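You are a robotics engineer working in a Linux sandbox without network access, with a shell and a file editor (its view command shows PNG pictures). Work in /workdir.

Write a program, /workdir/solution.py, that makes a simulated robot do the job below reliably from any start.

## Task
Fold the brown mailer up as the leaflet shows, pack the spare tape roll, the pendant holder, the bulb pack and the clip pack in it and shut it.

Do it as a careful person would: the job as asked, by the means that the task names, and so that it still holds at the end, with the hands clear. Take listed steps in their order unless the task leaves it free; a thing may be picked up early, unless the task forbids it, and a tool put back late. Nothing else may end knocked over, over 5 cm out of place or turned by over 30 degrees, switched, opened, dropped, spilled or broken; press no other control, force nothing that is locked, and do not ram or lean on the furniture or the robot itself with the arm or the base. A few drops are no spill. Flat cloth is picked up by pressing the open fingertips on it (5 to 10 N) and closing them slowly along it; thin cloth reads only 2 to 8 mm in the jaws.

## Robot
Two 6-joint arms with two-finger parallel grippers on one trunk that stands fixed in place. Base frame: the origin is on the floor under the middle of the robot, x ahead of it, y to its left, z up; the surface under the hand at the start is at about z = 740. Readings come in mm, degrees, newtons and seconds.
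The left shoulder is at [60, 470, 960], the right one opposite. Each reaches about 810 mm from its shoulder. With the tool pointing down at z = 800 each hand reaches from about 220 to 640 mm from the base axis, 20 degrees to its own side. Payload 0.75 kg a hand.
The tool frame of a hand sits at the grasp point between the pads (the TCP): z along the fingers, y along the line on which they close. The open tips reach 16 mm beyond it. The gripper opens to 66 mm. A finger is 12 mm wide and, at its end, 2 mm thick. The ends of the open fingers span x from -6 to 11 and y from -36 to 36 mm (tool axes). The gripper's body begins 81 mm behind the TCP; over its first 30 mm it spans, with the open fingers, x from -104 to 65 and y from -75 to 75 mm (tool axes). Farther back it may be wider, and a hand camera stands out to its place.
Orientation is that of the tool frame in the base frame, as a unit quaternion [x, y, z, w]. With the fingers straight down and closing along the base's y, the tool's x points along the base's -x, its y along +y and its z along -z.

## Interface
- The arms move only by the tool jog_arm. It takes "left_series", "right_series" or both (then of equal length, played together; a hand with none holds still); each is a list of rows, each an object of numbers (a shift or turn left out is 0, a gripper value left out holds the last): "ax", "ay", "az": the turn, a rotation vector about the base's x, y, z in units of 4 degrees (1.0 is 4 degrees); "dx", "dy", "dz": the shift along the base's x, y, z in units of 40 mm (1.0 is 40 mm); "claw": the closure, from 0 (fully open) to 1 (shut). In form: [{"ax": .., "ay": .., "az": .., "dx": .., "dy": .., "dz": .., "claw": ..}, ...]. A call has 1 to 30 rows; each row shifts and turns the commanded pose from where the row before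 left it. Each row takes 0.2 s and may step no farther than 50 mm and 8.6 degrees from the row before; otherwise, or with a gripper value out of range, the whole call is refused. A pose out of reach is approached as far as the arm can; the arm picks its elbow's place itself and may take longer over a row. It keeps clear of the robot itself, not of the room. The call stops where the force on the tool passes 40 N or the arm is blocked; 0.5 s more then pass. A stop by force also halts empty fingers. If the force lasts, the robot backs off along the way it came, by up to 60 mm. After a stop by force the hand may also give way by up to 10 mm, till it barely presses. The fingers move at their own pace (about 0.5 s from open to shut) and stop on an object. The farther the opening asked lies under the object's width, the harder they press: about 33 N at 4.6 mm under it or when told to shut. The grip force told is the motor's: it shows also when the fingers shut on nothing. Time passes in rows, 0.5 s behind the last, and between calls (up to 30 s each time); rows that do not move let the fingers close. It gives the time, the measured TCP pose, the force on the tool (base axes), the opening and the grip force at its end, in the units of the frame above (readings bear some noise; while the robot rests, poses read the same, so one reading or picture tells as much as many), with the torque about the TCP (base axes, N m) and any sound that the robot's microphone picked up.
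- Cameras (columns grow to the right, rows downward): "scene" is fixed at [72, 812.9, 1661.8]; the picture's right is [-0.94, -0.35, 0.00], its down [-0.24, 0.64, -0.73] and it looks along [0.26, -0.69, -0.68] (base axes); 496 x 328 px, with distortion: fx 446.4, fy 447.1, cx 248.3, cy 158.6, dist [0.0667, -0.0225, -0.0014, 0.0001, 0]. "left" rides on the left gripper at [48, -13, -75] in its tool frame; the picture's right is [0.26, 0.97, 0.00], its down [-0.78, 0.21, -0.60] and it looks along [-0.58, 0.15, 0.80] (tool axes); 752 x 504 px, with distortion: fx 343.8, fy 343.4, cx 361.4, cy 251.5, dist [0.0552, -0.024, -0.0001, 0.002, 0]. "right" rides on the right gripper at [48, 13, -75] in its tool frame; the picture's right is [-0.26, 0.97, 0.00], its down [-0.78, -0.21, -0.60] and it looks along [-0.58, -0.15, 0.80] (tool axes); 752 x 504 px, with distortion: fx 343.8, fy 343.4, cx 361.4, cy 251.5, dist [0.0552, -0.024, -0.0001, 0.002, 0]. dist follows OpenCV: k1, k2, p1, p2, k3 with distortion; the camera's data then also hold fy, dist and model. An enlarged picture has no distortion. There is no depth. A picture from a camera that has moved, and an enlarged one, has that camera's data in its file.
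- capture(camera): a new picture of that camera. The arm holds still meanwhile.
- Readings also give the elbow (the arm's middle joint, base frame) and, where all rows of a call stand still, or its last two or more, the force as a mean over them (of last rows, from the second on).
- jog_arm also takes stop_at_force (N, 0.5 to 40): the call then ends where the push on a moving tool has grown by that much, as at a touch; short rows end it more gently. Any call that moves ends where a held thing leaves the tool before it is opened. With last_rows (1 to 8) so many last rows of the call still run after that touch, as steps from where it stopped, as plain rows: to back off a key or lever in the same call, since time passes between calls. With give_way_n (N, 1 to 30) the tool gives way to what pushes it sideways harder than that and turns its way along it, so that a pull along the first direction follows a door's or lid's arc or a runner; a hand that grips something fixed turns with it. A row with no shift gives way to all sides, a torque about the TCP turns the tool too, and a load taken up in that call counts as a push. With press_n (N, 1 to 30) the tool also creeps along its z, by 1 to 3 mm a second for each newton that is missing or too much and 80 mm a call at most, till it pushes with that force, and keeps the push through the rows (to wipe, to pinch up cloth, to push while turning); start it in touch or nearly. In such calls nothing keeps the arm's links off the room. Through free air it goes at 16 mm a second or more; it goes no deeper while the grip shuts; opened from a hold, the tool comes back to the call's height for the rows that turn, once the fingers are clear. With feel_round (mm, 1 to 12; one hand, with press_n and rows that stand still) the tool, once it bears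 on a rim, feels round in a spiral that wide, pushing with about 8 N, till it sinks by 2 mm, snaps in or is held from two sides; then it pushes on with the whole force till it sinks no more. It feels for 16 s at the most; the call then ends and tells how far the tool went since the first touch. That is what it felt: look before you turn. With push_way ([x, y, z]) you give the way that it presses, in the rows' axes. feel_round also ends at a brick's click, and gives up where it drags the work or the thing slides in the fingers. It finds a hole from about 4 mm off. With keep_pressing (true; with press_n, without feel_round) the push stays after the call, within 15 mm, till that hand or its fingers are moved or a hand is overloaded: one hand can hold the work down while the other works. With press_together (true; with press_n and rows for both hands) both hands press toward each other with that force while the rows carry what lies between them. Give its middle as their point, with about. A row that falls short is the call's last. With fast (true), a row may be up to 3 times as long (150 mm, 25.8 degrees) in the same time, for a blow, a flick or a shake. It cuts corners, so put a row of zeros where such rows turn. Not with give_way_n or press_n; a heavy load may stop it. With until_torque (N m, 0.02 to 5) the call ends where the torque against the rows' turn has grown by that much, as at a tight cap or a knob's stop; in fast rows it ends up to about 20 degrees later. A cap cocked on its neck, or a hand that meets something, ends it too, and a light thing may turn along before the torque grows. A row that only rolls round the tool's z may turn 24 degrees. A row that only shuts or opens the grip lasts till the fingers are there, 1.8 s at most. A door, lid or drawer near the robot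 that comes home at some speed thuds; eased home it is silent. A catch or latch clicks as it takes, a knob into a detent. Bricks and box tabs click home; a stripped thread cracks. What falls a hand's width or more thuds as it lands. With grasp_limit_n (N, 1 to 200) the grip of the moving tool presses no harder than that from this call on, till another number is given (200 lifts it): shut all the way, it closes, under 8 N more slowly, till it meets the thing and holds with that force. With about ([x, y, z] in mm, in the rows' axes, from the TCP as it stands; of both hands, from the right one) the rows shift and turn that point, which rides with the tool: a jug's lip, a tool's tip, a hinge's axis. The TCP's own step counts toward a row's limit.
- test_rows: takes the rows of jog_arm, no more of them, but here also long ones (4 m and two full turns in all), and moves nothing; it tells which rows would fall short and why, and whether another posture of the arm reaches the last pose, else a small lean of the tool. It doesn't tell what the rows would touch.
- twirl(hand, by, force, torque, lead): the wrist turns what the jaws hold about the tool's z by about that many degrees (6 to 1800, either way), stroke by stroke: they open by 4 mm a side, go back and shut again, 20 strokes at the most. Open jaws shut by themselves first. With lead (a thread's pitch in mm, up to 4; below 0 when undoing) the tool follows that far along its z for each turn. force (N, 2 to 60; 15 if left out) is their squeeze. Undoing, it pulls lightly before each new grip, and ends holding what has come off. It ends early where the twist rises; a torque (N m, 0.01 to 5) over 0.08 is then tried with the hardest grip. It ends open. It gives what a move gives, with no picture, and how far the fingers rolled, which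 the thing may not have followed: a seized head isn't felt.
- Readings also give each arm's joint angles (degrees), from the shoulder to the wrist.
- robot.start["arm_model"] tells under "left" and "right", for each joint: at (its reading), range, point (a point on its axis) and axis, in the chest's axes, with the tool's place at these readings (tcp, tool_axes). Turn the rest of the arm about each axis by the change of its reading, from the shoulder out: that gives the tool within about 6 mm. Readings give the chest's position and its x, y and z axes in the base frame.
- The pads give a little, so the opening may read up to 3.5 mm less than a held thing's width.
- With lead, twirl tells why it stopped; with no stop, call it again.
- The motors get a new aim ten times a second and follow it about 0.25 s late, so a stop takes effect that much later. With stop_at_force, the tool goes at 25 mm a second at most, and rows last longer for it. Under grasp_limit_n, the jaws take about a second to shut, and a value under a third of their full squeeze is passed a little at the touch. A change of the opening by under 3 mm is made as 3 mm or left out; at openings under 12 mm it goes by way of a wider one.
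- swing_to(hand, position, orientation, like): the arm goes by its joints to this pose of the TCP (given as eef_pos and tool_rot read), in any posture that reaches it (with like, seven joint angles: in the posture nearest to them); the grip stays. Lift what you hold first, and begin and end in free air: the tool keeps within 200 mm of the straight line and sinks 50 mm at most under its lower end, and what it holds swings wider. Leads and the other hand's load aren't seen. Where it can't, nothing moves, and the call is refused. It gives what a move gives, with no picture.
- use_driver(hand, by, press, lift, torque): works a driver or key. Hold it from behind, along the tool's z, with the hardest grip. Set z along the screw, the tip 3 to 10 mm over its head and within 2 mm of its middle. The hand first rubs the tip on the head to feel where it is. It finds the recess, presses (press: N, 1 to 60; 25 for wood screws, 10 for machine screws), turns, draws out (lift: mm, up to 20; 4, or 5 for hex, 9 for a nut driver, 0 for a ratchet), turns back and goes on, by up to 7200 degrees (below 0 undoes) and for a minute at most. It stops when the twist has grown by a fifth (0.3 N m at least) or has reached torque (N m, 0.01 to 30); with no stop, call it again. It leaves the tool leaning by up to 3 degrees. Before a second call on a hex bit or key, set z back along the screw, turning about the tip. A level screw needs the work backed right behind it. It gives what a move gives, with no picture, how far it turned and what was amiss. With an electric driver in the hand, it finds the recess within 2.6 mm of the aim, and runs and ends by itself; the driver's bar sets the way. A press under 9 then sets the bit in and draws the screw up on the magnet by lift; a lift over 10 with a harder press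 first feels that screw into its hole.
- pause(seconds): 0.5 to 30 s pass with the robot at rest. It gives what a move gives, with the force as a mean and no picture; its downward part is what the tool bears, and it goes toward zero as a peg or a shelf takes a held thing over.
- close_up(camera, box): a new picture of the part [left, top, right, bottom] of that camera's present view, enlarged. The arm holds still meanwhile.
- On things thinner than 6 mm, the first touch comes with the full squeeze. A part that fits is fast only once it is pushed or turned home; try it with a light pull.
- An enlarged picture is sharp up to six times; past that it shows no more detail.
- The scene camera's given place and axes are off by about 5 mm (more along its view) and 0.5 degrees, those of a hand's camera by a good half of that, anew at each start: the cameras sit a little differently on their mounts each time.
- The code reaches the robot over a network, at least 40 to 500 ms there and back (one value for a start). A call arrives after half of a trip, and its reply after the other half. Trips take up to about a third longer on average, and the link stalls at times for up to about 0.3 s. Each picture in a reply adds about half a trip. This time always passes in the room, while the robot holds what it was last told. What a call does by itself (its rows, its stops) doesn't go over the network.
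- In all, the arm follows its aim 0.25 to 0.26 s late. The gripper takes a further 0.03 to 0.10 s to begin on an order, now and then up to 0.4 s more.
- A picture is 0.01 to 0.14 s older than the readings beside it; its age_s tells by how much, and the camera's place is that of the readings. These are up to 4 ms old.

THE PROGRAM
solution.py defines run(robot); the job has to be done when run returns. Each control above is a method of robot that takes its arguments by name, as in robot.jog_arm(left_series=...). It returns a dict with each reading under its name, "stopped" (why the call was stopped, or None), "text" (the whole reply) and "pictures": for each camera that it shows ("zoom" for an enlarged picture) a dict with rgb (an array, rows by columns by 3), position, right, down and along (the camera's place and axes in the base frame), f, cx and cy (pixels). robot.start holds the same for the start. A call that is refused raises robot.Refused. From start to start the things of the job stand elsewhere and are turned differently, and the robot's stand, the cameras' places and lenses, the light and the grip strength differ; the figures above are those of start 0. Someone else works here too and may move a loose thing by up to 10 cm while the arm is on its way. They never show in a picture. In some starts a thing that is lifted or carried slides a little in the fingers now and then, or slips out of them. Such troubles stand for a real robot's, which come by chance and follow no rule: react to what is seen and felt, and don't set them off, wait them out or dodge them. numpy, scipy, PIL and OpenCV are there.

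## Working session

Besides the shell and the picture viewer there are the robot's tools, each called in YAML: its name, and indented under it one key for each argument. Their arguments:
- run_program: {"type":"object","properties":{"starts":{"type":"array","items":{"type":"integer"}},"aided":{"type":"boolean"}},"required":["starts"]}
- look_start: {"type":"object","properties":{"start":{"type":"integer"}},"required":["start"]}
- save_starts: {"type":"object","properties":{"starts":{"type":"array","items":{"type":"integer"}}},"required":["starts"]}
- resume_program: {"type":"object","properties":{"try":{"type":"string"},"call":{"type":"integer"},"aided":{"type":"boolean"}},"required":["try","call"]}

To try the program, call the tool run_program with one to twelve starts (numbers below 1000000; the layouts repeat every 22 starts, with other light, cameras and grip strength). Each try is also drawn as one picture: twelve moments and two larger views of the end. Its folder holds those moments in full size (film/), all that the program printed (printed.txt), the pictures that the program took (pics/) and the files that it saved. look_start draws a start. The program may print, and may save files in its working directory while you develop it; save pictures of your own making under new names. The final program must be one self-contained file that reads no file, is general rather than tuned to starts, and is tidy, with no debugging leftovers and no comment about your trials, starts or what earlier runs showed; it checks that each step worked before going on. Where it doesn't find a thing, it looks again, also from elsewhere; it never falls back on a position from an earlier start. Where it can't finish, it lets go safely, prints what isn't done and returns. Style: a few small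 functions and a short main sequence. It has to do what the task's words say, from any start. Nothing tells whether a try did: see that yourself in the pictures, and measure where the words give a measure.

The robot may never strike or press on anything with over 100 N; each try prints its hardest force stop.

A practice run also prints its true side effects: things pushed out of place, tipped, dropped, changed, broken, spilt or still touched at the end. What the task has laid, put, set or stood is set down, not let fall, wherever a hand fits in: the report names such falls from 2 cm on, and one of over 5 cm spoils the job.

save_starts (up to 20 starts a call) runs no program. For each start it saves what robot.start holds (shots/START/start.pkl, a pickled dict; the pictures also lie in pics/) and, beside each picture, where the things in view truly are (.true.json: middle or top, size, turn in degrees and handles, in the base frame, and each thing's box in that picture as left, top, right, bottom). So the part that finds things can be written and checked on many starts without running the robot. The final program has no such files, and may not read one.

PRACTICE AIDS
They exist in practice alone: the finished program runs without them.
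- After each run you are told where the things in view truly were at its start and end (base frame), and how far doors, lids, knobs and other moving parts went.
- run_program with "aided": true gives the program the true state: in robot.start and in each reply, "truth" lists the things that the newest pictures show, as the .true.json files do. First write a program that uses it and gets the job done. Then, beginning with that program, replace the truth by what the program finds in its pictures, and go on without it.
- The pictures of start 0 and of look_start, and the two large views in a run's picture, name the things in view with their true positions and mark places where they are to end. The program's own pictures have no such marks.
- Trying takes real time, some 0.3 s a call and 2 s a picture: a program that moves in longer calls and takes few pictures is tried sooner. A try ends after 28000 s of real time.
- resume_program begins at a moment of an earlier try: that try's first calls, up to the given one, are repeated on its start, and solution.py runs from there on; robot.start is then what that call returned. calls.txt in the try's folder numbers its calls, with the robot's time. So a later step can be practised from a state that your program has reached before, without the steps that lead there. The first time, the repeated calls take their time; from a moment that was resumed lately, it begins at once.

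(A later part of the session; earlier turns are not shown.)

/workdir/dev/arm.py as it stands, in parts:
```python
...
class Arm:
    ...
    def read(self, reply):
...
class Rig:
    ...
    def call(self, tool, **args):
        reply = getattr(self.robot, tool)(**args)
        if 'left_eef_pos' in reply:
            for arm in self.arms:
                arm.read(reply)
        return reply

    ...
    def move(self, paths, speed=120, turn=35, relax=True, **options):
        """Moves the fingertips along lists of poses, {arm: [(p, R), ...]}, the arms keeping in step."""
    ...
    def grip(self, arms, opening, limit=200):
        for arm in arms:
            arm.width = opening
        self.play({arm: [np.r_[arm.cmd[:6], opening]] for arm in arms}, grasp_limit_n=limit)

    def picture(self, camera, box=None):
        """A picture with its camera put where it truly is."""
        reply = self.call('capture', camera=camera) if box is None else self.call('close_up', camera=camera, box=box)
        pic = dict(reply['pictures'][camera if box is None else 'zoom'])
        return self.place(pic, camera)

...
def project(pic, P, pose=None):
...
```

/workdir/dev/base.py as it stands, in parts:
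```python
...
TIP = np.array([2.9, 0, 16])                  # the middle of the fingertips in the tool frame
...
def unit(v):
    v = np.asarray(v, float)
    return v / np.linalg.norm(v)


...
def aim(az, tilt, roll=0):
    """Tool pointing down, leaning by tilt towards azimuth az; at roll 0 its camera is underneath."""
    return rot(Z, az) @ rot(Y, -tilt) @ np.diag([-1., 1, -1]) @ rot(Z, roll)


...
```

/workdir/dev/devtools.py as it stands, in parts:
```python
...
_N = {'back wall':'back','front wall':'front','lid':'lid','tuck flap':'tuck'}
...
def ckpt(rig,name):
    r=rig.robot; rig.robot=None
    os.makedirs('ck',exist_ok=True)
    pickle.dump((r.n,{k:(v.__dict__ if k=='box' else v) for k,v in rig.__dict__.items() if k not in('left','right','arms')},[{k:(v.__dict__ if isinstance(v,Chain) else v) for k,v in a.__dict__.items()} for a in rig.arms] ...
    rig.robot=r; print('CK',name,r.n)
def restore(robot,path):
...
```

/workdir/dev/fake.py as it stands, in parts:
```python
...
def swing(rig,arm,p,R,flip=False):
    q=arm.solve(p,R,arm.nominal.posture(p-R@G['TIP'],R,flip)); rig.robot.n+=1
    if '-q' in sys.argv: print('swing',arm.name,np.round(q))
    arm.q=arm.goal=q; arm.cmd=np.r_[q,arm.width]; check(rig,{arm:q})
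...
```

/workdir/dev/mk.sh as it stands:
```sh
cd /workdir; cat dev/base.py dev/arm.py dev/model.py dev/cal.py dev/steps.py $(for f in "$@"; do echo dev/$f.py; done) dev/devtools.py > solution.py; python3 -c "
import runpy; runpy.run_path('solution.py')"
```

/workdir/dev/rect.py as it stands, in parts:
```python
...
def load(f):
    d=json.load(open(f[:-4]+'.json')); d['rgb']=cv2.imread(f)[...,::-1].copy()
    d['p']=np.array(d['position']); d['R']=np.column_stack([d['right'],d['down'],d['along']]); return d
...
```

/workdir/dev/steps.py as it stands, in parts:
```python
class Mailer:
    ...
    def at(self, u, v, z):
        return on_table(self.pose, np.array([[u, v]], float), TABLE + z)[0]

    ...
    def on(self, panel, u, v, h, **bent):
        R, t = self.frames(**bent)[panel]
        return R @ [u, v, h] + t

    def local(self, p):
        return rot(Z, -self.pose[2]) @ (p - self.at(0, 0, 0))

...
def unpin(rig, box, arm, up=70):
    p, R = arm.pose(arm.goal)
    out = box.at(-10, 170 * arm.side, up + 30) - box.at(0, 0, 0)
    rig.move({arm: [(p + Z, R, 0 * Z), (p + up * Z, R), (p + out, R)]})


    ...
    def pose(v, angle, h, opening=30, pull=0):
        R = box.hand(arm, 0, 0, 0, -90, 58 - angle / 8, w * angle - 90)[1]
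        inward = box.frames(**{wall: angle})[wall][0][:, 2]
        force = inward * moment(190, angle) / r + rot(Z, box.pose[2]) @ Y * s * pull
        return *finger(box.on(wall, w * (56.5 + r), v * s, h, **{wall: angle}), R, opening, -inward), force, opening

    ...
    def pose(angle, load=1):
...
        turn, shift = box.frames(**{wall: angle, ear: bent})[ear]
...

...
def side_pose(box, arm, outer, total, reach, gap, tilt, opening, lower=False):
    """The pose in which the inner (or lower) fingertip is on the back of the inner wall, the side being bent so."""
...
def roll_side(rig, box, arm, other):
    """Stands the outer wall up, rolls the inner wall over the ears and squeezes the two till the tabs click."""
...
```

```bash
cd /workdir; cat dev/steps.py dev/devtools.py dev/exp17.py dev/rect.py
```

```text
class Mailer:
    """Where the mailer lies and how far its creases are bent; v, az and roll are given as for the left arm."""

    def __init__(self, pose):
        self.pose, self.angles = np.array(pose, float), dict.fromkeys(PANELS, 0.0)

    def at(self, u, v, z):
        return on_table(self.pose, np.array([[u, v]], float), TABLE + z)[0]

    def frames(self, **bent):
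        """For each panel, the turn and shift that take its flat (u, v, height over the card's middle) into the room."""
        out = {'base': (rot(Z, self.pose[2]), self.at(0, 0, 1.5))}
        for name, (parent, hinge, way, _) in PANELS.items():
            if parent:
                (R, t), a = out[parent], np.r_[hinge, 0]
                turn = rot(np.cross(np.r_[way, 0], Z), bent.get(name, self.angles[name]))
                out[name] = R @ turn, t + R @ (a - turn @ a)
        return out

    def on(self, panel, u, v, h, **bent):
        R, t = self.frames(**bent)[panel]
        return R @ [u, v, h] + t

    def local(self, p):
        return rot(Z, -self.pose[2]) @ (p - self.at(0, 0, 0))

    def hand(self, arm, u, v, z, az, tilt, roll=0):
        return self.at(u, v * arm.side, z), aim(az * arm.side + self.pose[2], tilt, roll * arm.side)


def moment(length, angle):
    """About how hard a crease of that length resists at that angle, N mm."""
    return 0.017 * length * min(angle, 0.425 * angle + 7.5)


def finger(p, R, opening, way):
    """The hand's pose that puts at p the fingertip that lies towards way."""
    return p - R[:, 1] * np.sign(R[:, 1] @ way) * opening / 2, R


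def touching(p, R):
    """The pose in which the lowest corner of the fingertips is at p's height."""
    return p + Z * (5.4 * abs(R[2, 0]) + 1.5 * abs(R[2, 1])), R


def lift(rig, *arms, to=130):
    """Takes the hands straight up."""
    poses = {arm: arm.pose(arm.goal) for arm in arms}
    rig.move({arm: [(p + Z, R, 0 * Z), (np.r_[p[:2], TABLE + to], R)] for arm, (p, R) in poses.items()})


def park(rig, *arms):
    for arm in arms:
        rig.swing(arm, np.array([330, 430. * arm.side, 1000]), aim(0, 0))


def press(rig, poses, force):
    """Sets fingertips down from just above, {arm: (p, R)}, and presses with them."""
    rig.move({arm: [(p + 7 * Z, R)] for arm, (p, R) in poses.items()})
    rig.settle(*poses, tol=0.7)
    rig.move({arm: [(p - Z, R), (p - Z, R), (p - 2 * Z, R, -force * Z)] for arm, (p, R) in poses.items()}, speed=40, relax=False)


def drag(rig, box, goal):
    """Slides the mailer to a pose with a fingertip on either side."""
    spot = lambda m, arm: touching(*m.hand(arm, 0, 125, 3, -90, 25, -90))
    rig.grip(rig.arms, 0)
    for arm in rig.arms:
        p, R = spot(box, arm)
        rig.swing(arm, p + 90 * Z, R)
    press(rig, {arm: spot(box, arm) for arm in rig.arms}, 4)
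    way = [Mailer(box.pose + (goal - box.pose) * t) for t in np.linspace(0, 1, 7)[1:]]
    rig.move({arm: [(spot(m, arm)[0] - 2 * Z, spot(m, arm)[1]) for m in way] for arm in rig.arms}, speed=50, relax=False)
    box.pose = np.array(goal, float)
    lift(rig, *rig.arms, to=90)


def pin(rig, box, arm, u, v, az, tilt, roll, force=14, opening=56):
    """Holds the base down with both fingertips."""
    p, R = touching(*box.hand(arm, u, v, 3, az, tilt, roll))
    rig.grip([arm], opening)
    rig.swing(arm, p + 110 * Z + box.at(0, 50 * arm.side, 0) - box.at(0, 0, 0), R)
    rig.move({arm: [(p + 70 * Z, R)]})
    press(rig, {arm: (p, R)}, force)


def unpin(rig, box, arm, up=70):
    p, R = arm.pose(arm.goal)
    out = box.at(-10, 170 * arm.side, up + 30) - box.at(0, 0, 0)
    rig.move({arm: [(p + Z, R, 0 * Z), (p + up * Z, R), (p + out, R)]})


def pinch_up(rig, box, arm, u, v, az, turn):
    """Lifts a side flap: one fingertip holds the card down, the other bears on the cut edge, and the hand turns."""
    way = rot(Z, box.pose[2]) @ Y * arm.side
    leaning = lambda angle: rot(np.cross(way, Z), angle) @ box.hand(arm, 0, 0, 0, az, 0)[1]
    p, R = finger(box.at(u, (v + 5.5 - 66) * arm.side, 3), leaning(-2.5), 66, -way)
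    holder = -Y * np.sign(R[:, 1] @ way)
    rig.grip([arm], 66)
    rig.swing(arm, p + 100 * Z, R)
    arm.pusher = holder * 25
    press(rig, {arm: (p, R)}, 12)
    rig.grip([arm], 52, 7)
    (p, R), arm.pusher = arm.pose(), holder * 30
    pivot = np.r_[(p + R @ holder * arm.opening / 2)[:2], TABLE + 1]
    pose = lambda angle: finger(pivot, leaning(angle), 60, -way)
    rig.move({arm: [pose(a) for a in np.r_[np.linspace(-2.5, -1, 6), np.linspace(0, turn, 8)]]}, relax=False)
    rep(rig, box, arm)
    p, R = pose(turn)
    arm.pusher, arm.width = np.zeros(3), 66
    rig.move({arm: [(p + 6 * Z, R, 0 * Z), (p - 12 * R[:, 2] + 20 * Z, leaning(turn * .8)), (p + 80 * Z, leaning(0))]},
             grasp_limit_n=200)


def scoop_wall(rig, box, arm, wall, r=37):
    """Slides a finger in under a lifted ear, raises the wall with it and grips the ear."""
    s, w = arm.side, 1 if wall == 'back' else -1

    def pose(v, angle, h, opening=30, pull=0):
        R = box.hand(arm, 0, 0, 0, -90, 58 - angle / 8, w * angle - 90)[1]
        inward = box.frames(**{wall: angle})[wall][0][:, 2]
        force = inward * moment(190, angle) / r + rot(Z, box.pose[2]) @ Y * s * pull
        return *finger(box.on(wall, w * (56.5 + r), v * s, h, **{wall: angle}), R, opening, -inward), force, opening

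    rig.grip([arm], 30)
    p, R, *_ = pose(151, 0, 2)
    rig.swing(arm, p + 70 * Z, R, flip=(w > 0) == (s > 0))
    for height in (3, 0):
        rig.move({arm: [(p + height * Z, R)]})
        rig.settle(arm, tol=.7)
    rig.move({arm: [pose(130, 0, 2), pose(100, 0, 3), pose(80, 3, 1)] + [pose(80, a, 0) for a in np.linspace(8, 65, 7)]},
             speed=40, relax=False)
    rep(rig, box, arm)
    rig.move({arm: [pose(84, 65, -1.5, 13), pose(100, 65, -1.5, 13, 1), pose(100, 65, -1.5, 0)]}, relax=False)
    rep(rig, box, arm)
    return pose(100, 65, 0)[1]


def turn_wall(rig, box, arm, other, wall, R, top=146, r=37):
    """Turns a wall far past upright by its gripped ear, so that it springs back to stand."""
    s, w = arm.side, 1 if wall == 'back' else -1
    ear = wall[0] + 'ear' + 'RL'[s > 0]
    back = box.frames(**{wall: 65})[wall][0].T @ -R[:, 2]
    first = np.degrees(np.arctan2(back[2], abs(back[1])))
    hold = box.frames(**{wall: 65, ear: first})[ear][0].T @ R

    def pose(angle, load=1):
        bent = np.interp(angle, [65, 100, 146], [first, -4, -32])
        turn, shift = box.frames(**{wall: angle, ear: bent})[ear]
        return turn @ [w * (56.5 + r), 98 * s, 0] + shift, turn @ hold, -Z * np.interp(angle, [100, 140], [2, 5 * load])

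    rig.move({arm: [pose(72)]}, relax=False)
    unpin(rig, box, other, 20)
    pin(rig, box, other, 0, 178, -90, 30, 0)
    rig.move({arm: [pose(a) for a in np.linspace(80, top, 10)]}, speed=60, relax=False)
    rep(rig, box, arm)
    rig.move({arm: [pose(a, .3) for a in np.linspace(top - 6, 82, 8)]}, speed=60, relax=False)
    p, R, _ = pose(82)
    rig.move({arm: [(p, R, 0 * Z, 40), (p, R), (p - 60 * R[:, 2], R), (p - 60 * R[:, 2] + 50 * Z, R)]})
    box.angles[wall], box.angles[ear] = 75, -8


def crease_wall(rig, box, arm, other, wall):
    """Presses a raised wall over till it nearly lies on the base, so that it springs back to upright."""
    w, first = 1 if wall == 'back' else -1, box.angles[wall]

    def pose(angle, load=1, gap=4):
        turn, shift = box.frames(**{wall: angle})[wall]
        R = box.hand(arm, 0, 0, 0, *((-130, np.interp(angle, [105, 160], [52, 18]), 30) if w > 0 else (0, 12, 180)))[1]
        force = np.interp(angle, [first, 140, 150, 162], [0, 5, 8, 16]) * load
        box.angles[wall] = angle  # dev
        return turn @ [w * (56.5 + 45), 60 * arm.side, -gap] + shift, R, turn[:, 2] * force

    rig.grip([arm], 0)
    p, R, _ = pose(first, 0, 22)
    away = box.at(100 * w, 175 * arm.side, 70), R
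    rig.swing(arm, away[0] + 50 * Z, R)
    rig.move({arm: [away, (p, R)]})
    for a in np.r_[np.linspace(first, 145, 7), 150, 156, 162, 166]:
        rig.move({arm: [pose(a)]}, speed=60, relax=False)
    rep(rig, box, arm)
    rig.call('pause', seconds=15)
    rep(rig, box, arm)
    for a in np.linspace(160, 95, 7):
        rig.move({arm: [pose(a, .3)]}, speed=60, relax=False)
    rig.move({arm: [pose(90, 0, 30), away]})
    box.angles[wall] = 90
    unpin(rig, box, other, 30)


def fold_wall(rig, box, arm, other, wall):
    pinch_up(rig, box, arm, 80 if wall == 'back' else -80, 142.3, 0, 25)
    park(rig, arm)
    sync(rig, box)
    pin(rig, box, other, *((-5, 20, -85, 35, 0) if wall == 'back' else (0, 35, 0, 10, 180)))
    turn_wall(rig, box, arm, other, wall, scoop_wall(rig, box, arm, wall))
    sync(rig, box)
    crease_wall(rig, box, arm, other, wall)


def fold_ear(rig, box, arm, wall, top=145):
    """Pushes an ear round till it nearly meets its wall, so that it springs back to square."""
    s, w = arm.side, 1 if wall == 'back' else -1
    ear = wall[0] + 'ear' + 'RL'[s > 0]

    def pose(angle, reach=40, load=1, gap=6):
        turn, shift = box.frames(**{ear: angle})[ear]
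        R = box.hand(arm, 0, 0, 0, -90 + np.interp(angle, [60, 145], [0, 24 if w > 0 else -12]), 52, -90 * w)[1]
        box.angles[ear] = angle  # dev
        return turn @ [w * 73, (90 + reach) * s, -gap] + shift, R, turn[:, 2] * moment(53, max(angle, 0)) / 40 * load

    rig.grip([arm], 0)
    p, R, _ = pose(0, 30, gap=62)
    rig.swing(arm, p + box.at(0, 45 * s, 50) - box.at(0, 0, 0), R)
    rig.move({arm: [(p, R), pose(0, 32, gap=35)]})
    for a in np.linspace(0, top, 12):
        rig.move({arm: [pose(a)]}, speed=70, relax=False)
    rep(rig, box, arm)
    rig.move({arm: [pose(a, load=k) for a, k in ((125, .6), (100, .3), (75, 0), (50, 0))] + [pose(35, 75, 0)]})
    box.angles[ear] = 77
    lift(rig, arm, to=60)


def side_pose(box, arm, outer, total, reach, gap, tilt, opening, lower=False):
    """The pose in which the inner (or lower) fingertip is on the back of the inner wall, the side being bent so."""
    n, out = 'RL'[arm.side > 0], rot(Z, box.pose[2]) @ Y * arm.side
    bent = {'outer' + n: outer, 'top' + n: total / 2, 'inner' + n: total / 2}
    turn, shift = box.frames(**bent)['inner' + n]
    R = rot(out * arm.side, -np.interp(tilt, [20, 52], [24, 0])) @ box.hand(arm, 0, 0, 0, -90, tilt, -90)[1]
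    p = turn @ [-4, (158.4 + reach) * arm.side, -gap] + shift
    if opening is None:
        opening = (96 - abs(box.local(p)[1])) / np.cos(np.radians(tilt))
    box.angles.update(bent)  # dev
    return *finger(p, R, opening, out if lower else -out), turn[:, 2] * np.interp(outer + total, [20, 120, 200, 240], [0, 1.2, 1.8, 0]), opening


def scoop_side(rig, box, arm):
    """Slides a finger in under the lifted inner wall and bends the side up, so that it stays off the table."""
    pose = lambda outer, total, reach=38, gap=1.5: side_pose(box, arm, outer, total, reach, gap, 56 - outer / 3, 36, True)
    rig.grip([arm], 36)
    p, R, *_ = pose(0, 0, 66, -.5)
    rig.swing(arm, p + 70 * Z, R)
    for height in (3, 0):
        rig.move({arm: [(p + height * Z, R)]})
        rig.settle(arm, tol=.7)
    rig.move({arm: [pose(0, 0, 40, -1.5), pose(4, 12)] + [pose(a, 12 + a * .6) for a in np.linspace(12, 65, 6)]}, speed=50, relax=False)
    rep(rig, box, arm)
    rig.move({arm: [pose(45, 35), pose(25, 25), pose(15, 20, 50, 8), pose(15, 20, 85, 8)]})
    rep(rig, box, arm, 1)


def roll_side(rig, box, arm, other):
    """Stands the outer wall up, rolls the inner wall over the ears and squeezes the two till the tabs click."""
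    pose = lambda outer, total, tilt, opening=None, gap=1.5, reach=35: side_pose(box, arm, outer, total, reach, gap, tilt, opening)
    rig.move({arm: [pose(20, 18, 52, 10, 20, 72), pose(20, 18, 52, 10, 16), pose(32, 28, 52, 10, 4), pose(50, 40, 50, 30),
                    pose(70, 52, 48, 50), pose(86, 62, 45, 56)]}, speed=60, relax=False)
    rep(rig, box, arm, 1)
    rig.move({arm: [pose(90, total, tilt) for total, tilt in ((75, 36), (90, 28), (105, 20), (120, 14), (135, 9))]}, speed=40, relax=False)
    rep(rig, box, arm)
    p, R, *_ = pose(90, 160, 0, reach=43)
    rig.move({arm: [pose(90, 148, 4, reach=38), (p, R, -3 * Z, 26), (p, R), (p, R)]}, speed=40, relax=False)
    p, R, *_ = pose(90, 180, 0, 10, reach=39)
    rig.move({arm: [(p, R, 0 * Z, 0)] * 4}, speed=40, relax=False, grasp_limit_n=30)
    rep(rig, box, arm)
    rig.grip([arm], 0, 6)
    rep(rig, box, arm)
    for k in (4, 8, 12):
        rig.move({arm: [(p - k * Z, R, -10 * Z)] * 2}, speed=20, relax=False)
        rep(rig, box, arm)


# ---------------------------------------------------------------- development only
import os, traceback, io, sys
np.set_printoptions(precision=1, suppress=True, linewidth=160)
_L = {'back wall':(56.5,0),'front wall':(-56.5,0),'left outer wall':(0,93.3),'right outer wall':(0,-93.3)}
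_N = {'back wall':'back','front wall':'front','lid':'lid','tuck flap':'tuck'}
for _s in ('left','right'):
    for _a,_b in (('outer wall','outer'),('wall top','top'),('inner wall','inner'),('back ear','bear'),('front ear','fear'),('lid wing','wing')):
        _N[f'{_s} {_a}']=_b+_s[0].upper()
class Dev:
    def __init__(s, robot):
        s.r=robot; s.start=robot.start; s.Refused=robot.Refused; s.n=0; s.truth=robot.start.get('truth',[]); s.log=[]
    def __getattr__(s,k):
        def f(**a):
            out=getattr(s.r,k)(**a); s.n+=1
            if 'truth' in out: s.truth=out['truth']
            s.log.append((s.n,k,a,{x:y for x,y in out.items() if x!='pictures'}))
            if out.get('stopped'): print('  !stopped',s.n,out['stopped'][:90])
            for ln in out['text'].split('\n'):
                if any(w in ln.lower() for w in ('sound','click','short','thud','heard')): print('  !',s.n,ln[:200])
            return out
        return f
def tpose(T):
    A=[];B=[]
    for t in T:
        n=t['name'][13:]
        if 'pivot' in t and n in _L: A.append(_L[n]);B.append(t['pivot'][:2])
        if t['name']=='brown mailer': A.append((0,0));B.append(t['centre'][:2]);y0=t['yaw']+90;c0=t['centre'][:2]
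    A=np.array(A,float);B=np.array(B)
    return least_squares(lambda x:np.r_[(on_table(x,A)[:,:2]-B).ravel(),x[2]-y0],[*c0,y0]).x
def tstate(rig):
    T=rig.robot.truth; m=[t for t in T if t['name']=='brown mailer']
    s=f"M{[int(v) for v in m[0]['centre']]} y{m[0]['yaw']+90:.0f} t{m[0]['tilt']} " if m else ''
    return s+' '.join(f"{_N[t['name'][13:]]}={t['now']:.0f}" for t in sorted(T,key=lambda t:_N.get(t['name'][13:],'')) if 'now' in t and abs(t['now'])>=2.5)
def zoom(rig,c,w=130,cam='scene'):
    d=rig.scenepic; q=project(d,np.array(c,float)); h=w*d['f']/np.linalg.norm(np.array(c)-d['p'])
    H,W=d['rgb'].shape[:2]; h=min(h,W/2-1); x=np.clip(q[0]-h,0,W-2*h); y=np.clip(q[1]-h*.66,0,H-h*1.32)
    return rig.picture('scene',[int(x),int(y),int(x+2*h),int(y+1.32*h)])
def ckpt(rig,name):
    r=rig.robot; rig.robot=None
    os.makedirs('ck',exist_ok=True)
    pickle.dump((r.n,{k:(v.__dict__ if k=='box' else v) for k,v in rig.__dict__.items() if k not in('left','right','arms')},[{k:(v.__dict__ if isinstance(v,Chain) else v) for k,v in a.__dict__.items()} for a in rig.arms]),open(f'ck_{name}.pkl','wb'))
    rig.robot=r; print('CK',name,r.n)
def restore(robot,path):
    n,d,arms=pickle.load(open(path,'rb')); rig=Rig.__new__(Rig); rig.__dict__.update(d); rig.robot=robot; robot.n=n; rig.arms=[]
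    for s in arms:
        a=Arm.__new__(Arm); a.push=np.zeros(3); a.pusher=np.zeros(3); a.__dict__.update(s)
        for k in('nominal','true'): c=Chain.__new__(Chain); c.__dict__.update(s[k]); setattr(a,k,c)
        if len(a.cmd)==6: a.width=66*(1-a.claw); a.cmd=np.r_[a.cmd,a.width]
        rig.arms.append(a)
    if 'box' in d: rig.box=Mailer(d['box']['pose']); rig.box.__dict__.update(d['box'])
    rig.left,rig.right=rig.arms; return rig
def run(robot):
    dev=Dev(robot)
    try: main(dev)
    except Exception: print([f'{f.name}:{f.lineno}' for f in traceback.extract_tb(sys.exc_info()[2])][1:],traceback.format_exc().splitlines()[-1][:150])
    pickle.dump(dev.log,open('log.pkl','wb'))
def rep(rig,box,arm,z=0,c=(0,0,40),w=230):
    rig.picture(arm.name); p,R=arm.pose(); h=arm.opening/2*R[:,1]; i=lambda v:str(np.round(v).astype(int).tolist()).replace(' ','')
    if z: T=rig.robot.truth; zoom(rig,box.at(*c),w); rig.robot.truth=T+[t for t in rig.robot.truth if t['name'] not in [u['name'] for u in T]]
    print(rig.robot.n,arm.name[0],arm.opening,*( [i(box.local(p-h)),i(box.local(p+h))] if arm.opening>5 else [i(box.local(p))]),'F'+i(arm.force),tstate(rig))
def sync(rig,box,*cams):
    T={}
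    for cam in ('scene','left','right'):
        rig.picture(cam); T.update({t['name']:t for t in rig.robot.truth})
    rig.robot.truth=list(T.values()); box.pose=tpose(rig.robot.truth)
    for t in T.values():
        if 'now' in t: box.angles[_N[t['name'][13:]]]=t['now']
    print(rig.robot.n,'sync',box.pose,tstate(rig).split(' t',1)[1])
def main(robot):
    rig=restore(robot,'/workdir/runs/043_start13/ck_scooped.pkl'); box=rig.box
    L,R=rig.arms
    roll_side(rig,box,L,R)
    rig.grip([L],40); lift(rig,L); park(rig,L); unpin(rig,box,R); park(rig,R); sync(rig,box); ckpt(rig,'sideL')
    zoom(rig,box.at(0,0,40),200)
import runpy,numpy as np,cv2,glob,json,pickle
G=runpy.run_path('/workdir/solution.py'); globals().update(G)
def load(f):
    d=json.load(open(f[:-4]+'.json')); d['rgb']=cv2.imread(f)[...,::-1].copy()
    d['p']=np.array(d['position']); d['R']=np.column_stack([d['right'],d['down'],d['along']]); return d
if __name__=='__main__':
    pose=np.array([342,-2,11.]); out=[]
    for f in sorted(glob.glob('/workdir/runs/009_start13/pics/*_left.png')):
        pic=load(f); m=match_outline(pic,pose,(50,40,30,20,12,8,5,3,3))
        if not m: continue
        c=rot(Z,-11)@(m['cam'][0]-[342,-2,740]); print(f[-12:],np.round(c))
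        row=[]
        for v0 in(78,207):
            u,v=np.meshgrid(np.arange(10,50,.125),np.arange(v0,v0+18,.125))
            q=project(pic,on_table(pose,np.c_[u.ravel(),v.ravel()]),m['cam']).reshape(*u.shape,2).astype(np.float32)
            im=cv2.remap(pic['rgb'][...,::-1],q[...,0],q[...,1],cv2.INTER_CUBIC)
            for vv in((85,89.5) if v0<100 else (215.4,218.4)): im[int((vv-v0)*8),::6]=(0,0,255)
            for uu in((18,41.5) if v0<100 else (17.5,39.5)): im[::6,int((uu-10)*8)]=(0,0,255)
            row.append(im)
        out.append(np.vstack(row))
    cv2.imwrite('/workdir/v/a.png',np.vstack([np.hstack(out[:4]),np.hstack(out[-4:])]))
```

```bash
cd /workdir; cat dev/cal.py; sed -i "s/^if __name__=='__main__':/if True:/" dev/rect.py; python3 dev/rect.py; cat dev/fake.py; cat dev/m.py dev/lg.py
```

```text
def flat_outline(step=3):
    """Points on the rim of the flat blank and its slots, with their outward normals."""
    polys = [np.array(p[3], np.float32) for p in PANELS.values()]
    slots = [np.float32([(a * 18, b * 85), (a * 41.5, b * 85), (a * 41.5, b * 89.5), (a * 18, b * 89.5)])
             for a in (1, -1) for b in (1, -1)]
    out = []
    for k, poly in enumerate(polys + slots):
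        solid = k < len(polys)
        sign = np.sign(cv2.contourArea(poly, True)) * (1 if solid else -1)
        for a, b in zip(poly, np.roll(poly, -1, 0)):
            length = np.linalg.norm(b - a)
            if length < 4:
                continue
            normal = sign * np.array([b[1] - a[1], a[0] - b[0]]) / length
            n = int(length / step)
            for p in a + (b - a) * ((np.arange(n) + .5) / n)[:, None]:
                if not solid or all(cv2.pointPolygonTest(q, tuple(map(float, p + normal)), False) < 0 for q in polys):
                    out.append(np.r_[p, normal])
    return np.array(out)


OUTLINE = flat_outline()


def on_table(pose, uv, z=TABLE + 3):
    c, s = np.cos(np.radians(pose[2])), np.sin(np.radians(pose[2]))
    return np.c_[pose[0] + c * uv[:, 0] - s * uv[:, 1], pose[1] + s * uv[:, 0] + c * uv[:, 1], np.full(len(uv), z)]


def card_mask(rgb):
    r, g, b = rgb.astype(np.float32).transpose(2, 0, 1)
    return ((r - b) / (r + b + 20) > 0.12) & (r > 45) & (r > g)


def shifted(pic, x):
    return pic['p'] + x[:3], rotv(x[3:] / 300) @ pic['R']


def match_outline(pic, pose, radii):
    """Moves the camera till the flat blank's outline lies on the picture's edges; gives the matches."""
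    rgb = pic['rgb']
    dark = cv2.morphologyEx((rgb.max(2) < 48).astype(np.uint8), cv2.MORPH_OPEN, np.ones((9, 9)))
    dark = cv2.dilate(dark, np.ones((5, 5))).astype(np.float32)
    red, card = gaussian_filter(rgb[..., 0].astype(np.float32), 0.7), gaussian_filter(card_mask(rgb) * 1.0, 0.7)
    uv, out = OUTLINE[:, :2], OUTLINE[:, 2:]
    W, Wn, Wt = (on_table(pose, uv + d) for d in (0, out * 0.5, out[:, ::-1] * [.5, -.5]))
    x = np.zeros(6)
    for radius in radii:
        cam = shifted(pic, x)
        q = project(pic, W, cam)
        n = (project(pic, Wt, cam) - q)[:, ::-1] * [1, -1]
        n *= (np.sign(((project(pic, Wn, cam) - q) * n).sum(1)) / (np.linalg.norm(n, axis=1) + 1e-9))[:, None]
        ok = (q > 3).all(1) & (q < np.array(rgb.shape[1::-1]) - 4).all(1)
        ok &= (W - cam[0]) @ cam[1][:, 2] > 0.55 * np.linalg.norm(W - cam[0], axis=1)
        s = np.arange(-radius - 1, radius + 1.01, 0.5)
        S = q[:, None] + s[None, :, None] * n[:, None]
        sample = lambda im: map_coordinates(im, [S[..., 1], S[..., 0]], order=1, mode='nearest')
        profile, s = sample(card if radius > 5 else red), s[2:-2]
        drop = np.where(sample(dark)[:, 2:-2] > 0, 0, profile[:, :-4] - profile[:, 4:])
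        i, k = np.arange(len(q)), np.clip(np.argmax(drop * (1 - 0.3 * np.abs(s) / radius), 1), 1, len(s) - 2)
        a, b, c = drop[i, k - 1], drop[i, k], drop[i, k + 1]
        seen = q + (s[k] + 0.25 * np.clip((a - c) / np.minimum(a - 2 * b + c, -1e-6), -1, 1))[:, None] * n
        ok &= b > (0.4 if radius > 5 else 15)
        if ok.sum() < 40:
            return None
        miss = lambda y: ((project(pic, W[ok], shifted(pic, y)) - seen[ok]) * n[ok]).sum(1)
        x = least_squares(lambda y: np.r_[miss(y), y * 0.02], x, loss='cauchy', f_scale=max(0.7, radius / 6)).x
    good = np.abs(miss(x)) < 1.2
    if good.mean() < 0.8 or good.sum() < 100:
        return None
    J = np.column_stack([(miss(x + d * 0.1) - miss(x))[good] / 0.1 for d in np.eye(6)])
    return dict(x=x, cam=shifted(pic, x), cov=np.linalg.inv(J.T @ J / 0.8 + 1e-4 * np.eye(6)))


def fit_arm(arm, views):
    """Joint offsets, link lengths and camera mount that explain where the hand's camera was found."""
    spread = np.r_[1.5, 1.5, 1.5, 3, 2, 3, 6, 6, 3, 2, 2, 3, 3, 3, 1.6, 1.6, 1.6]
    weights = [np.linalg.inv(np.linalg.cholesky(m['cov'] + np.diag([.25] * 3 + [.4] * 3))) for _, m in views]

    def miss(x):
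        chain, out = Chain(arm.model, arm.chest, x[:11]), [x / spread]
        for (pic, match), w in zip(views, weights):
            p, R = hand_camera(chain, x[11:], pic)
            out.append(w @ np.r_[match['cam'][0] - p, logr(match['cam'][1] @ R.T) * 300])
        return np.concatenate(out)

    fit = least_squares(miss, np.zeros(17), loss='soft_l1', f_scale=2)
    arm.true, arm.mount = Chain(arm.model, arm.chest, fit.x[:11]), fit.x[11:]
    return np.sqrt(np.mean(fit.fun[17:] ** 2)), fit.x


def calibrate(rig, arm, pose):
    """Looks at the flat blank from several postures to learn where this hand truly is."""
    views, s = [], arm.side
    for az, tilt, roll, u, v, back in ((-40, 0, 0, 0, 40, 190), (-90, 35, -70, 0, 60, 170), (-95, 40, -150, 0, 50, 150),
                                       (-20, 35, -120, 20, 30, 170), (-10, 20, 0, -30, 60, 130), (-50, 30, 80, 20, 20, 170),
                                       (-10, 45, 130, 10, 60, 150), (-110, 25, 100, 0, 50, 150), (-90, 20, 0, 0, 90, 120)):
        R = aim(az * s, tilt, roll * s)
        sight = R @ unit([-0.25, 0, 1])
        p = on_table(pose, np.array([[u, v * s]]))[0] + sight / sight[2] * back
        try:
            rig.swing(arm, p, R)
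        except Failed as why:
            print(why)
            continue
        pic = rig.picture(arm.name)
        match = match_outline(pic, pose, (50, 40, 30, 20, 12, 8, 5, 3, 3) if len(views) < 3 else (20, 12, 8, 5, 3, 3))
        if match:
            views.append((pic, match))
            rms, x = fit_arm(arm, views)
    print(arm.name, len(views), round(rms, 2), np.round(x, 1))
    return views
000_left.png [-101.  123.  410.]
005_left.png [-73. 101. 284.]
007_left.png [-62. 273. 247.]
010_left.png [-116.   21.  270.]
012_left.png [-188.  107.  202.]
015_left.png [ 16. 216. 240.]
017_left.png [-109.  192.  230.]
020_left.png [ 17. 245. 191.]
"""dry run of solution.py: perfect arms, no pictures; reports table/platform/hand clearances"""
import sys, runpy, numpy as np, pickle, traceback
from scipy.spatial import cKDTree
src=open('/workdir/solution.py').read(); G={'__name__':'sol'}; exec(compile(src,'solution.py','exec'),G)
def hull(op):
    P=[]
    for d in np.arange(10,96,10):
        w=6+22*min(d,70)/70; t=min(1.5+20.5*d/50,25)
        P+=[(x+2.9*(d<30),s*(op/2+t),d) for x in(-w,w) for s in(-1,1)]
    P+=[(x,y,d) for x in(-22,22) for y in np.linspace(-75,75,7) for d in(95,122)]
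    P+=[(x,y,d) for x in(45,65) for y in(-30,0,30) for d in(85,105)]
    P+=[(x,y,d) for x in(-104,-70,-40) for y in(-22,22) for d in(125,165)]
    P+=[(x,y,d) for x in(-30,30) for y in(-30,30) for d in(150,185,216,245)]
    P=np.array(P,float); P[:,2]=16-P[:,2]; return P
def pts(a,q):
    p,R=a.true.fk(q[:6])[:2]; return p+hull(q[6] if len(q)>6 else a.width)@R.T
worst={}
import cv2
def samp(poly):
    poly=np.float32(poly); lo,hi=poly.min(0),poly.max(0)
    P=[(u,v,0) for u in np.linspace(lo[0],hi[0],int((hi[0]-lo[0])/8)+2) for v in np.linspace(lo[1],hi[1],int((hi[1]-lo[1])/8)+2) if cv2.pointPolygonTest(poly,(float(u),float(v)),True)>-.1]
    return np.array(P+[(*q,0) for q in poly])
SAMP={n:samp(p[3]) for n,p in G['PANELS'].items()}
def check(rig,qs):
    P={a:pts(a,qs.get(a,a.q)) for a in rig.arms}
    fr=[f for f in traceback.extract_stack() if f.filename=='solution.py' and f.name not in ('move','swing','play','grip','settle')][:3]; key='/'.join(f'{f.name}:{f.lineno}' for f in fr)
    out={'hands':cKDTree(P[rig.left]).query(P[rig.right])[0].min()-25}
    for a in qs:
        out['table'+a.name[0]]=P[a][:,2].min()-742; out['platform'+a.name[0]]=np.maximum(188-P[a][:,0],-1e9).__neg__().clip(None,1e9).__array__()[P[a][:,2]<843].min() if (P[a][:,2]<843).any() else 99
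    box=getattr(rig,'box',None)
    if box is not None:
        F=box.frames()
        for a in qs:
            p,R=a.true.fk(qs[a][:6])[:2]; op=qs[a][6]/2 if len(qs[a])>6 else a.width/2
            for n,S in SAMP.items():
                T=((S@F[n][0].T+F[n][1])-p)@R; T[:,2]=16-T[:,2]; T[:,1]=abs(T[:,1])
                for part,lo,hi in (('rail',(-22,-1e3,95),(22,75,122)),('cam',(20,-1e3,82),(65,30,108)),('dummy',(-104,-1e3,125),(-20,22,165)),('body',(-30,-1e3,122),(30,30,245)),('finger',(-24,op,50),(24,op+24,95))):
                    d=np.maximum(np.array(lo)-T,T-np.array(hi)).max(1).min()-4
                    if d<0: out[a.name[0]+part+'-'+n]=d
    for k,v in out.items():
        if v<0: worst[(key,k)]=min(worst.get((key,k),0),round(v))
Rig=G['Rig']
def play(rig,cmds,**o):
    n=max(len(c) for c in cmds.values()); rig.robot.n+=1; rig.robot.rows+=n
    for k in range(n):
        check(rig,{a:c[min(k,len(c)-1)] for a,c in cmds.items()})
    for a,c in cmds.items(): a.cmd=c[-1]; a.q=a.goal.copy(); a.opening=62. if o.get('grasp_limit_n',200)<20 else a.width
def swing(rig,arm,p,R,flip=False):
    q=arm.solve(p,R,arm.nominal.posture(p-R@G['TIP'],R,flip)); rig.robot.n+=1
    if '-q' in sys.argv: print('swing',arm.name,np.round(q))
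    arm.q=arm.goal=q; arm.cmd=np.r_[q,arm.width]; check(rig,{arm:q})
def commands(a,path,relax):
    a.goal=path[-1][:6]; a.push=path[-1][6:9]; a.width=path[-1][9]; return [np.r_[p[:6],p[9]] for p in path]
G['Arm'].commands=commands
Rig.play=play; Rig.swing=swing; Rig.picture=lambda *a,**k:None
for k in('rep','sync','zoom','ckpt','shot'): G[k]=lambda *a,**k:None
G['tstate']=lambda *a:''; G['tangle']=lambda *a:0
class Rb:
    n=0;rows=0;start=pickle.load(open('/workdir/shots/13/start.pkl','rb')); truth=[]
    class Refused(Exception): pass
    def pause(s,**k): return {}
rb=Rb()
try: G['main'](rb)
except Exception: print([f'{f.name}:{f.lineno}' for f in traceback.extract_tb(sys.exc_info()[2])][1:],traceback.format_exc().splitlines()[-1])
print('dry ok, rows',rb.rows); by={}
for (k,w),v in worst.items(): by.setdefault(k,[]).append(f'{w}{v}')
for k,v in by.items(): print(' ',k,*v)
import sys,glob,cv2; sys.path.insert(0,'/workdir/dev')
from mont import montage
run=glob.glob(f'/workdir/runs/{sys.argv[1]}_*')[0]; cols=int(sys.argv[2]); sc=float(sys.argv[3])
fs=sorted(glob.glob(run+'/pics/*.png')); sel=sys.argv[4:]
if sel==['z']: fs=[f for f in fs if 'zoom' in f]
elif sel: fs=[f for f in fs if str(int(f.split('/')[-1].split('_')[0])) in sel]
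cv2.imwrite('/workdir/v/a.png',montage(fs,cols,sc,[f.split('/')[-1][:-4] for f in fs]))
import sys,glob,pickle,numpy as np
run=glob.glob(f'/workdir/runs/{sys.argv[1]}_*')[0]; a,b=int(sys.argv[2]),int(sys.argv[3]); h=sys.argv[4] if len(sys.argv)>4 else 'left'
for n,k,arg,o in pickle.load(open(run+'/log.pkl','rb')):
    if a<=n<=b and h+'_opening' in o:
        r=arg.get(h+'_series',[])
        print(n,k[:3],len(r),arg.get('grasp_limit_n',''),'t%.1f'%o['time_s'],o[h+'_eef_pos'],'op',o[h+'_opening'],'g',o[h+'_grasp_force'],'F',o[h+'_force'],'T',o[h+'_wrist_torque'])
```

View /workdir/v/a.png

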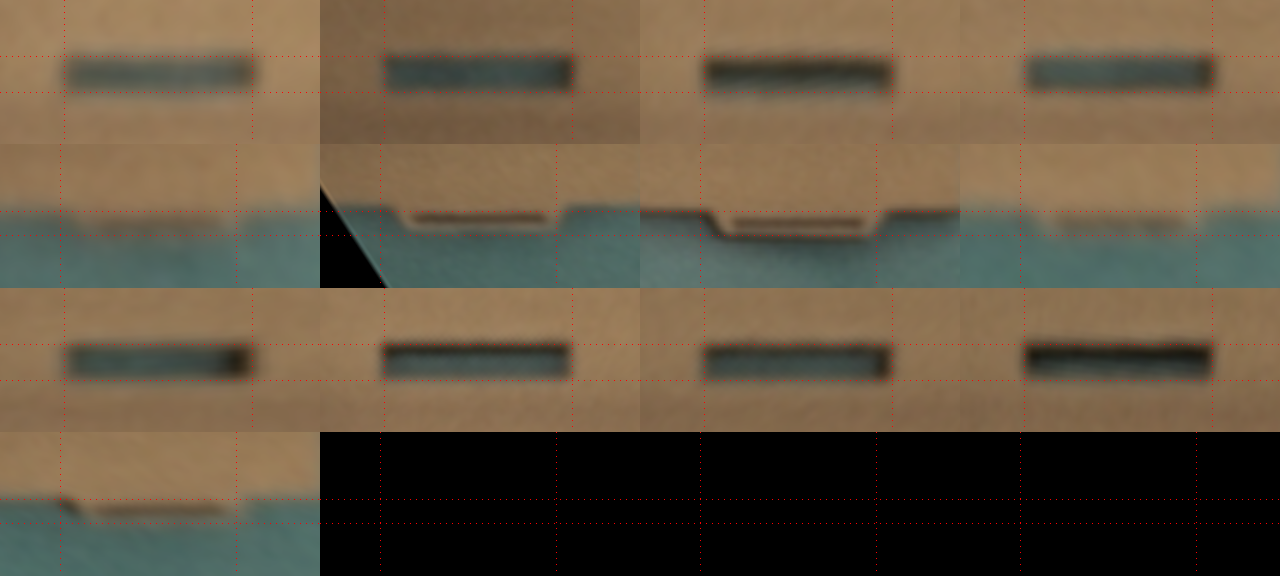

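```bash
cd /workdir; cat runs/047_start13/printed.txt | tail -20; echo; tail -12 runs/046_start13/printed.txt; python3 - <<'E'
import pickle
L=pickle.load(open('/workdir/runs/047_start13/log.pkl','rb'))
for n,k,a,o in L:
    if 'truth' in o and n in (375,376):
        for t in o['truth']: print(n,t)
        break
E
```

```text
369 l 56.6 [-4,65,85] [-1,105,45] F[-3,6,2] M[390, -6, 741] y2 t0 back=80 bearL=102 bearR=76 fearL=105 fearR=81 front=82 innerL=19 outerL=92 topL=30
371 l 35.3 [-1,59,45] [1,94,39] F[-2,4,7] M[390, -6, 741] y2 t0 back=82 bearL=94 bearR=76 fearL=92 fearR=81 front=83 innerL=49 outerL=90 topL=78
374 l 8.4 [-4,83,20] [-4,92,20] F[5,-9,-6] M[390, -7, 741] y2 t0 back=83 bearL=90 bearR=76 fearL=90 fearR=81 front=83 innerL=111 outerL=90 topL=69
376 l 8.9 [-4,83,20] [-4,92,20] F[4,-10,-8] M[390, -7, 741] y2 t0 back=83 bearL=90 bearR=76 fearL=90 fearR=81 front=83 innerL=111 outerL=90 topL=69
378 l 9.3 [-9,84,15] [-9,93,15] F[4,-7,7] M[390, -7, 741] y2 t0 back=83 bearL=90 bearR=76 fearL=90 fearR=81 front=83 innerL=110 outerL=90 topL=70
380 l 9.5 [-10,84,11] [-10,93,11] F[3,-8,10] M[390, -7, 741] y2 t0 back=83 bearL=90 bearR=76 fearL=90 fearR=81 front=83 innerL=110 outerL=90 topL=70
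382 l 9.3 [-10,83,6] [-10,93,6] F[-2,2,9] M[390, -7, 741] y2 t0 back=83 bearL=90 bearR=76 fearL=90 fearR=81 front=83 innerL=109 outerL=90 topL=71
390 sync [390.3  -7.3   2.1] 0 bearR=76 fearL=86 fearR=81 innerL=64 outerL=50 topL=42
CK sideL 390

369 l 56.6 [-4,65,85] [0,105,45] F[-2,5,2] M[390, -6, 741] y2 t0 back=80 bearL=102 bearR=76 fearL=106 fearR=81 front=82 innerL=19 outerL=92 topL=30
371 l 35.7 [0,62,42] [1,97,37] F[-2,4,6] M[390, -6, 741] y2 t0 back=82 bearL=89 bearR=76 fearL=89 fearR=81 front=83 innerL=54 outerL=88 topL=79
373 l 27.2 [-5,68,11] [-6,96,11] F[-2,5,3] M[390, -6, 741] y2 t0 back=83 bearL=89 bearR=76 fearL=89 fearR=81 front=83 innerL=78 outerL=89 topL=84
376 l 8.2 [-5,85,11] [-5,93,11] F[4,-9,-7] M[390, -6, 741] y2 t0 back=84 bearL=90 bearR=76 fearL=90 fearR=81 front=84 innerL=110 outerL=90 topL=70
384 sync [389.7  -6.    2.1] 0 bearR=76 fearR=81 innerL=64 outerL=50 topL=44
CK sideL 384
375 {'name': 'brown mailer', 'centre': [390.0, -7.0, 741.0], 'size': [186.0, 113.0, 3.0], 'yaw': -88.0, 'tilt': 0, 'foot_top_z': [740.0, 743.0]}
375 {'name': 'spare tape roll', 'centre': [334.0, 346.0, 748.0], 'size': [49.0, 49.0, 17.0], 'yaw': 62.0, 'tilt': 0, 'foot_top_z': [740.0, 757.0]}
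375 {'name': 'brown mailer inside', 'top': [394.0, -7.0, 743.0], 'size': [142.0, 86.0], 'yaw': -88.0}
375 {'name': 'pendant holder', 'centre': [542.0, 233.0, 756.0], 'size': [38.0, 38.0, 32.0], 'yaw': -69.0, 'tilt': 0, 'foot_top_z': [740.0, 772.0]}
375 {'name': 'bulb pack', 'centre': [411.0, -319.0, 755.0], 'size': [56.0, 30.0, 30.0], 'yaw': -78.0, 'tilt': 0, 'foot_top_z': [740.0, 770.0]}
375 {'name': 'clip pack', 'centre': [509.0, -315.0, 751.0], 'size': [50.0, 36.0, 22.0], 'yaw': -84.0, 'tilt': 0, 'foot_top_z': [740.0, 762.0]}
375 {'name': 'brown mailer left inner wall', 'centre': [387.0, 80.0, 773.0], 'handles': [[387.0, 80.0, 753.0]], 'moves': 'turns', 'axis': [1.0, 0.03, 0.0], 'pivot': [387.0, 80.0, 802.0], 'now': 111.1, 'shut_open': [90.0, 0.0]}
375 {'name': 'brown mailer left outer wall', 'centre': [387.0, 86.0, 771.0], 'moves': 'turns', 'axis': [1.0, 0.03, 0.0], 'pivot': [387.0, 86.0, 742.0], 'now': 90.0, 'shut_open': [90.0, 0.0]}
375 {'name': 'brown mailer left wall top', 'centre': [387.0, 83.0, 801.0], 'moves': 'turns', 'axis': [1.0, 0.03, 0.0], 'pivot': [387.0, 86.0, 800.0], 'now': 68.9, 'shut_open': [90.0, 0.0]}
375 {'name': 'brown mailer left front ear', 'centre': [352.0, 82.0, 772.0], 'handles': [[372.0, 83.0, 770.0]], 'moves': 'turns', 'axis': [0.12, 0.0, -0.99], 'pivot': [327.0, 81.0, 771.0], 'now': 89.6, 'shut_open': [90.0, 0.0]}
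375 {'name': 'brown mailer left back ear', 'centre': [422.0, 84.0, 772.0], 'handles': [[402.0, 84.0, 770.0]], 'moves': 'turns', 'axis': [0.12, 0.0, 0.99], 'pivot': [447.0, 85.0, 771.0], 'now': 89.6, 'shut_open': [90.0, 0.0]}
375 {'name': 'brown mailer front wall', 'centre': [331.0, -9.0, 770.0], 'moves': 'turns', 'axis': [-0.03, 1.0, 0.0], 'pivot': [334.0, -9.0, 741.0], 'now': 83.3, 'shut_open': [90.0, 0.0]}
375 {'name': 'brown mailer right front ear', 'centre': [358.0, -102.0, 772.0], 'handles': [[378.0, -104.0, 770.0]], 'moves': 'turns', 'axis': [-0.12, 0.0, 0.99], 'pivot': [334.0, -99.0, 771.0], 'now': 81.3, 'shut_open': [90.0, 0.0]}
375 {'name': 'brown mailer back wall', 'centre': [450.0, -5.0, 770.0], 'moves': 'turns', 'axis': [0.03, -1.0, 0.0], 'pivot': [447.0, -5.0, 741.0], 'now': 83.0, 'shut_open': [90.0, 0.0]}
375 {'name': 'brown mailer right back ear', 'centre': [430.0, -102.0, 772.0], 'handles': [[410.0, -107.0, 770.0]], 'moves': 'turns', 'axis': [-0.12, 0.0, -0.99], 'pivot': [454.0, -95.0, 771.0], 'now': 76.2, 'shut_open': [90.0, 0.0]}
375 {'name': 'brown mailer right outer wall', 'centre': [395.0, -130.0, 742.0], 'moves': 'turns', 'axis': [-1.0, -0.03, 0.0], 'pivot': [394.0, -100.0, 741.0], 'now': 0.1, 'shut_open': [90.0, 0.0]}
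```

```bash
cd /workdir
python3 - <<'E'
s=open('/workdir/dev/steps.py').read()
i=s.index("    p, R, *_ = pose(90, 180, 0, 10, reach=39)")
open('/workdir/dev/steps.py','w').write(s[:i])
E
cat > dev/exp18.py <<'E'
def tab(rig,box,arm,note=''):
    rig.picture(arm.name); A={_N[t['name'][13:]]:t['now'] for t in rig.robot.truth if 'now' in t}; box.angles.update(A)
    p,R=arm.pose(); n='RL'[arm.side>0]
    print(rig.robot.n,note,'op',arm.opening,box.local(p),'F',arm.force,[A.get(k) for k in('outer'+n,'top'+n,'inner'+n,'back','front')],'tab',box.local(box.on('inner'+n,0,218.4*arm.side,0))[1:])
def main(robot):
    rig=restore(robot,'/workdir/runs/043_start13/ck_scooped.pkl'); box=rig.box
    L,R=rig.arms
    roll_side(rig,box,L,R); ckpt(rig,'pre')
    tab(rig,box,L,'pre')
    p,Q,*_=side_pose(box,L,90,180,44,1.5,0,10)
    rig.move({L:[(p,Q,0*Z,26)]},speed=40); tab(rig,box,L,'there')
    rig.grip([L],0,3); tab(rig,box,L,'3N')
    rig.call('pause',seconds=3); tab(rig,box,L,'wait')
    unpin(rig,box,R,40)
    for u in (-30,30):
        Rr=aim(90+box.pose[2],25,180); tgt=box.at(u,86,4); sight=Rr@unit([-.58,-.15,.8])
        cam=tgt-sight*150
        rig.swing(R,cam-Rr@(np.array([48,13,-75])-TIP),Rr)
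        pic=rig.picture('right'); q=project(pic,tgt); rig.picture('right',[int(q[0]-60),int(q[1]-40),int(q[0]+60),int(q[1]+40)])
    ckpt(rig,'soft')
E
sh dev/mk.sh exp18; sed -i "s/for k in('rep','sync','zoom','ckpt','shot')/for k in('rep','sync','zoom','ckpt','shot','tab')/" dev/fake.py; python3 dev/fake.py -q
```

```text
swing right [ 57.  59.  46.  18.  57. 140.]
['main:741', 'project:311'] TypeError: 'NoneType' object is not subscriptable
dry ok, rows 47
  main:730/roll_side:722 hands-11 lfinger-outerL-1 lfinger-topL-1
  main:733 hands-10
  main:734 hands-7 lfinger-outerL-7 lfinger-topL-8 lfinger-innerL-8 lfinger-fearL-6
  main:736/unpin:551 hands-7
  main:740 hands-22 rrail-lid-5 rrail-tuck-2 rrail-wingL-4
```

```bash
cd /workdir; sed -i 's/Rr=aim(90+box.pose\[2\],25,180)/Rr=aim(90+box.pose[2],12,0)/; s/cam=tgt-sight\*150/cam=tgt-sight*245/; s/int(q\[0\]-60),int(q\[1\]-40),int(q\[0\]+60),int(q\[1\]+40)/int(q[0]-75),int(q[1]-70),int(q[0]+75),int(q[1]+30)/; s/for u in (-30,30)/for u in (0,)/' dev/exp18.py; sh dev/mk.sh exp18;  python3 dev/fake.py -q
```

```text
swing right [ 51.  38.  76.  10.  59. -42.]
['main:741', 'project:311'] TypeError: 'NoneType' object is not subscriptable
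dry ok, rows 47
  main:730/roll_side:722 hands-11 lfinger-outerL-1 lfinger-topL-1
  main:733 hands-10
  main:734 hands-7 lfinger-outerL-7 lfinger-topL-8 lfinger-innerL-8 lfinger-fearL-6
  main:736/unpin:551 hands-7
  main:740 hands-4 rrail-tuck-2
```

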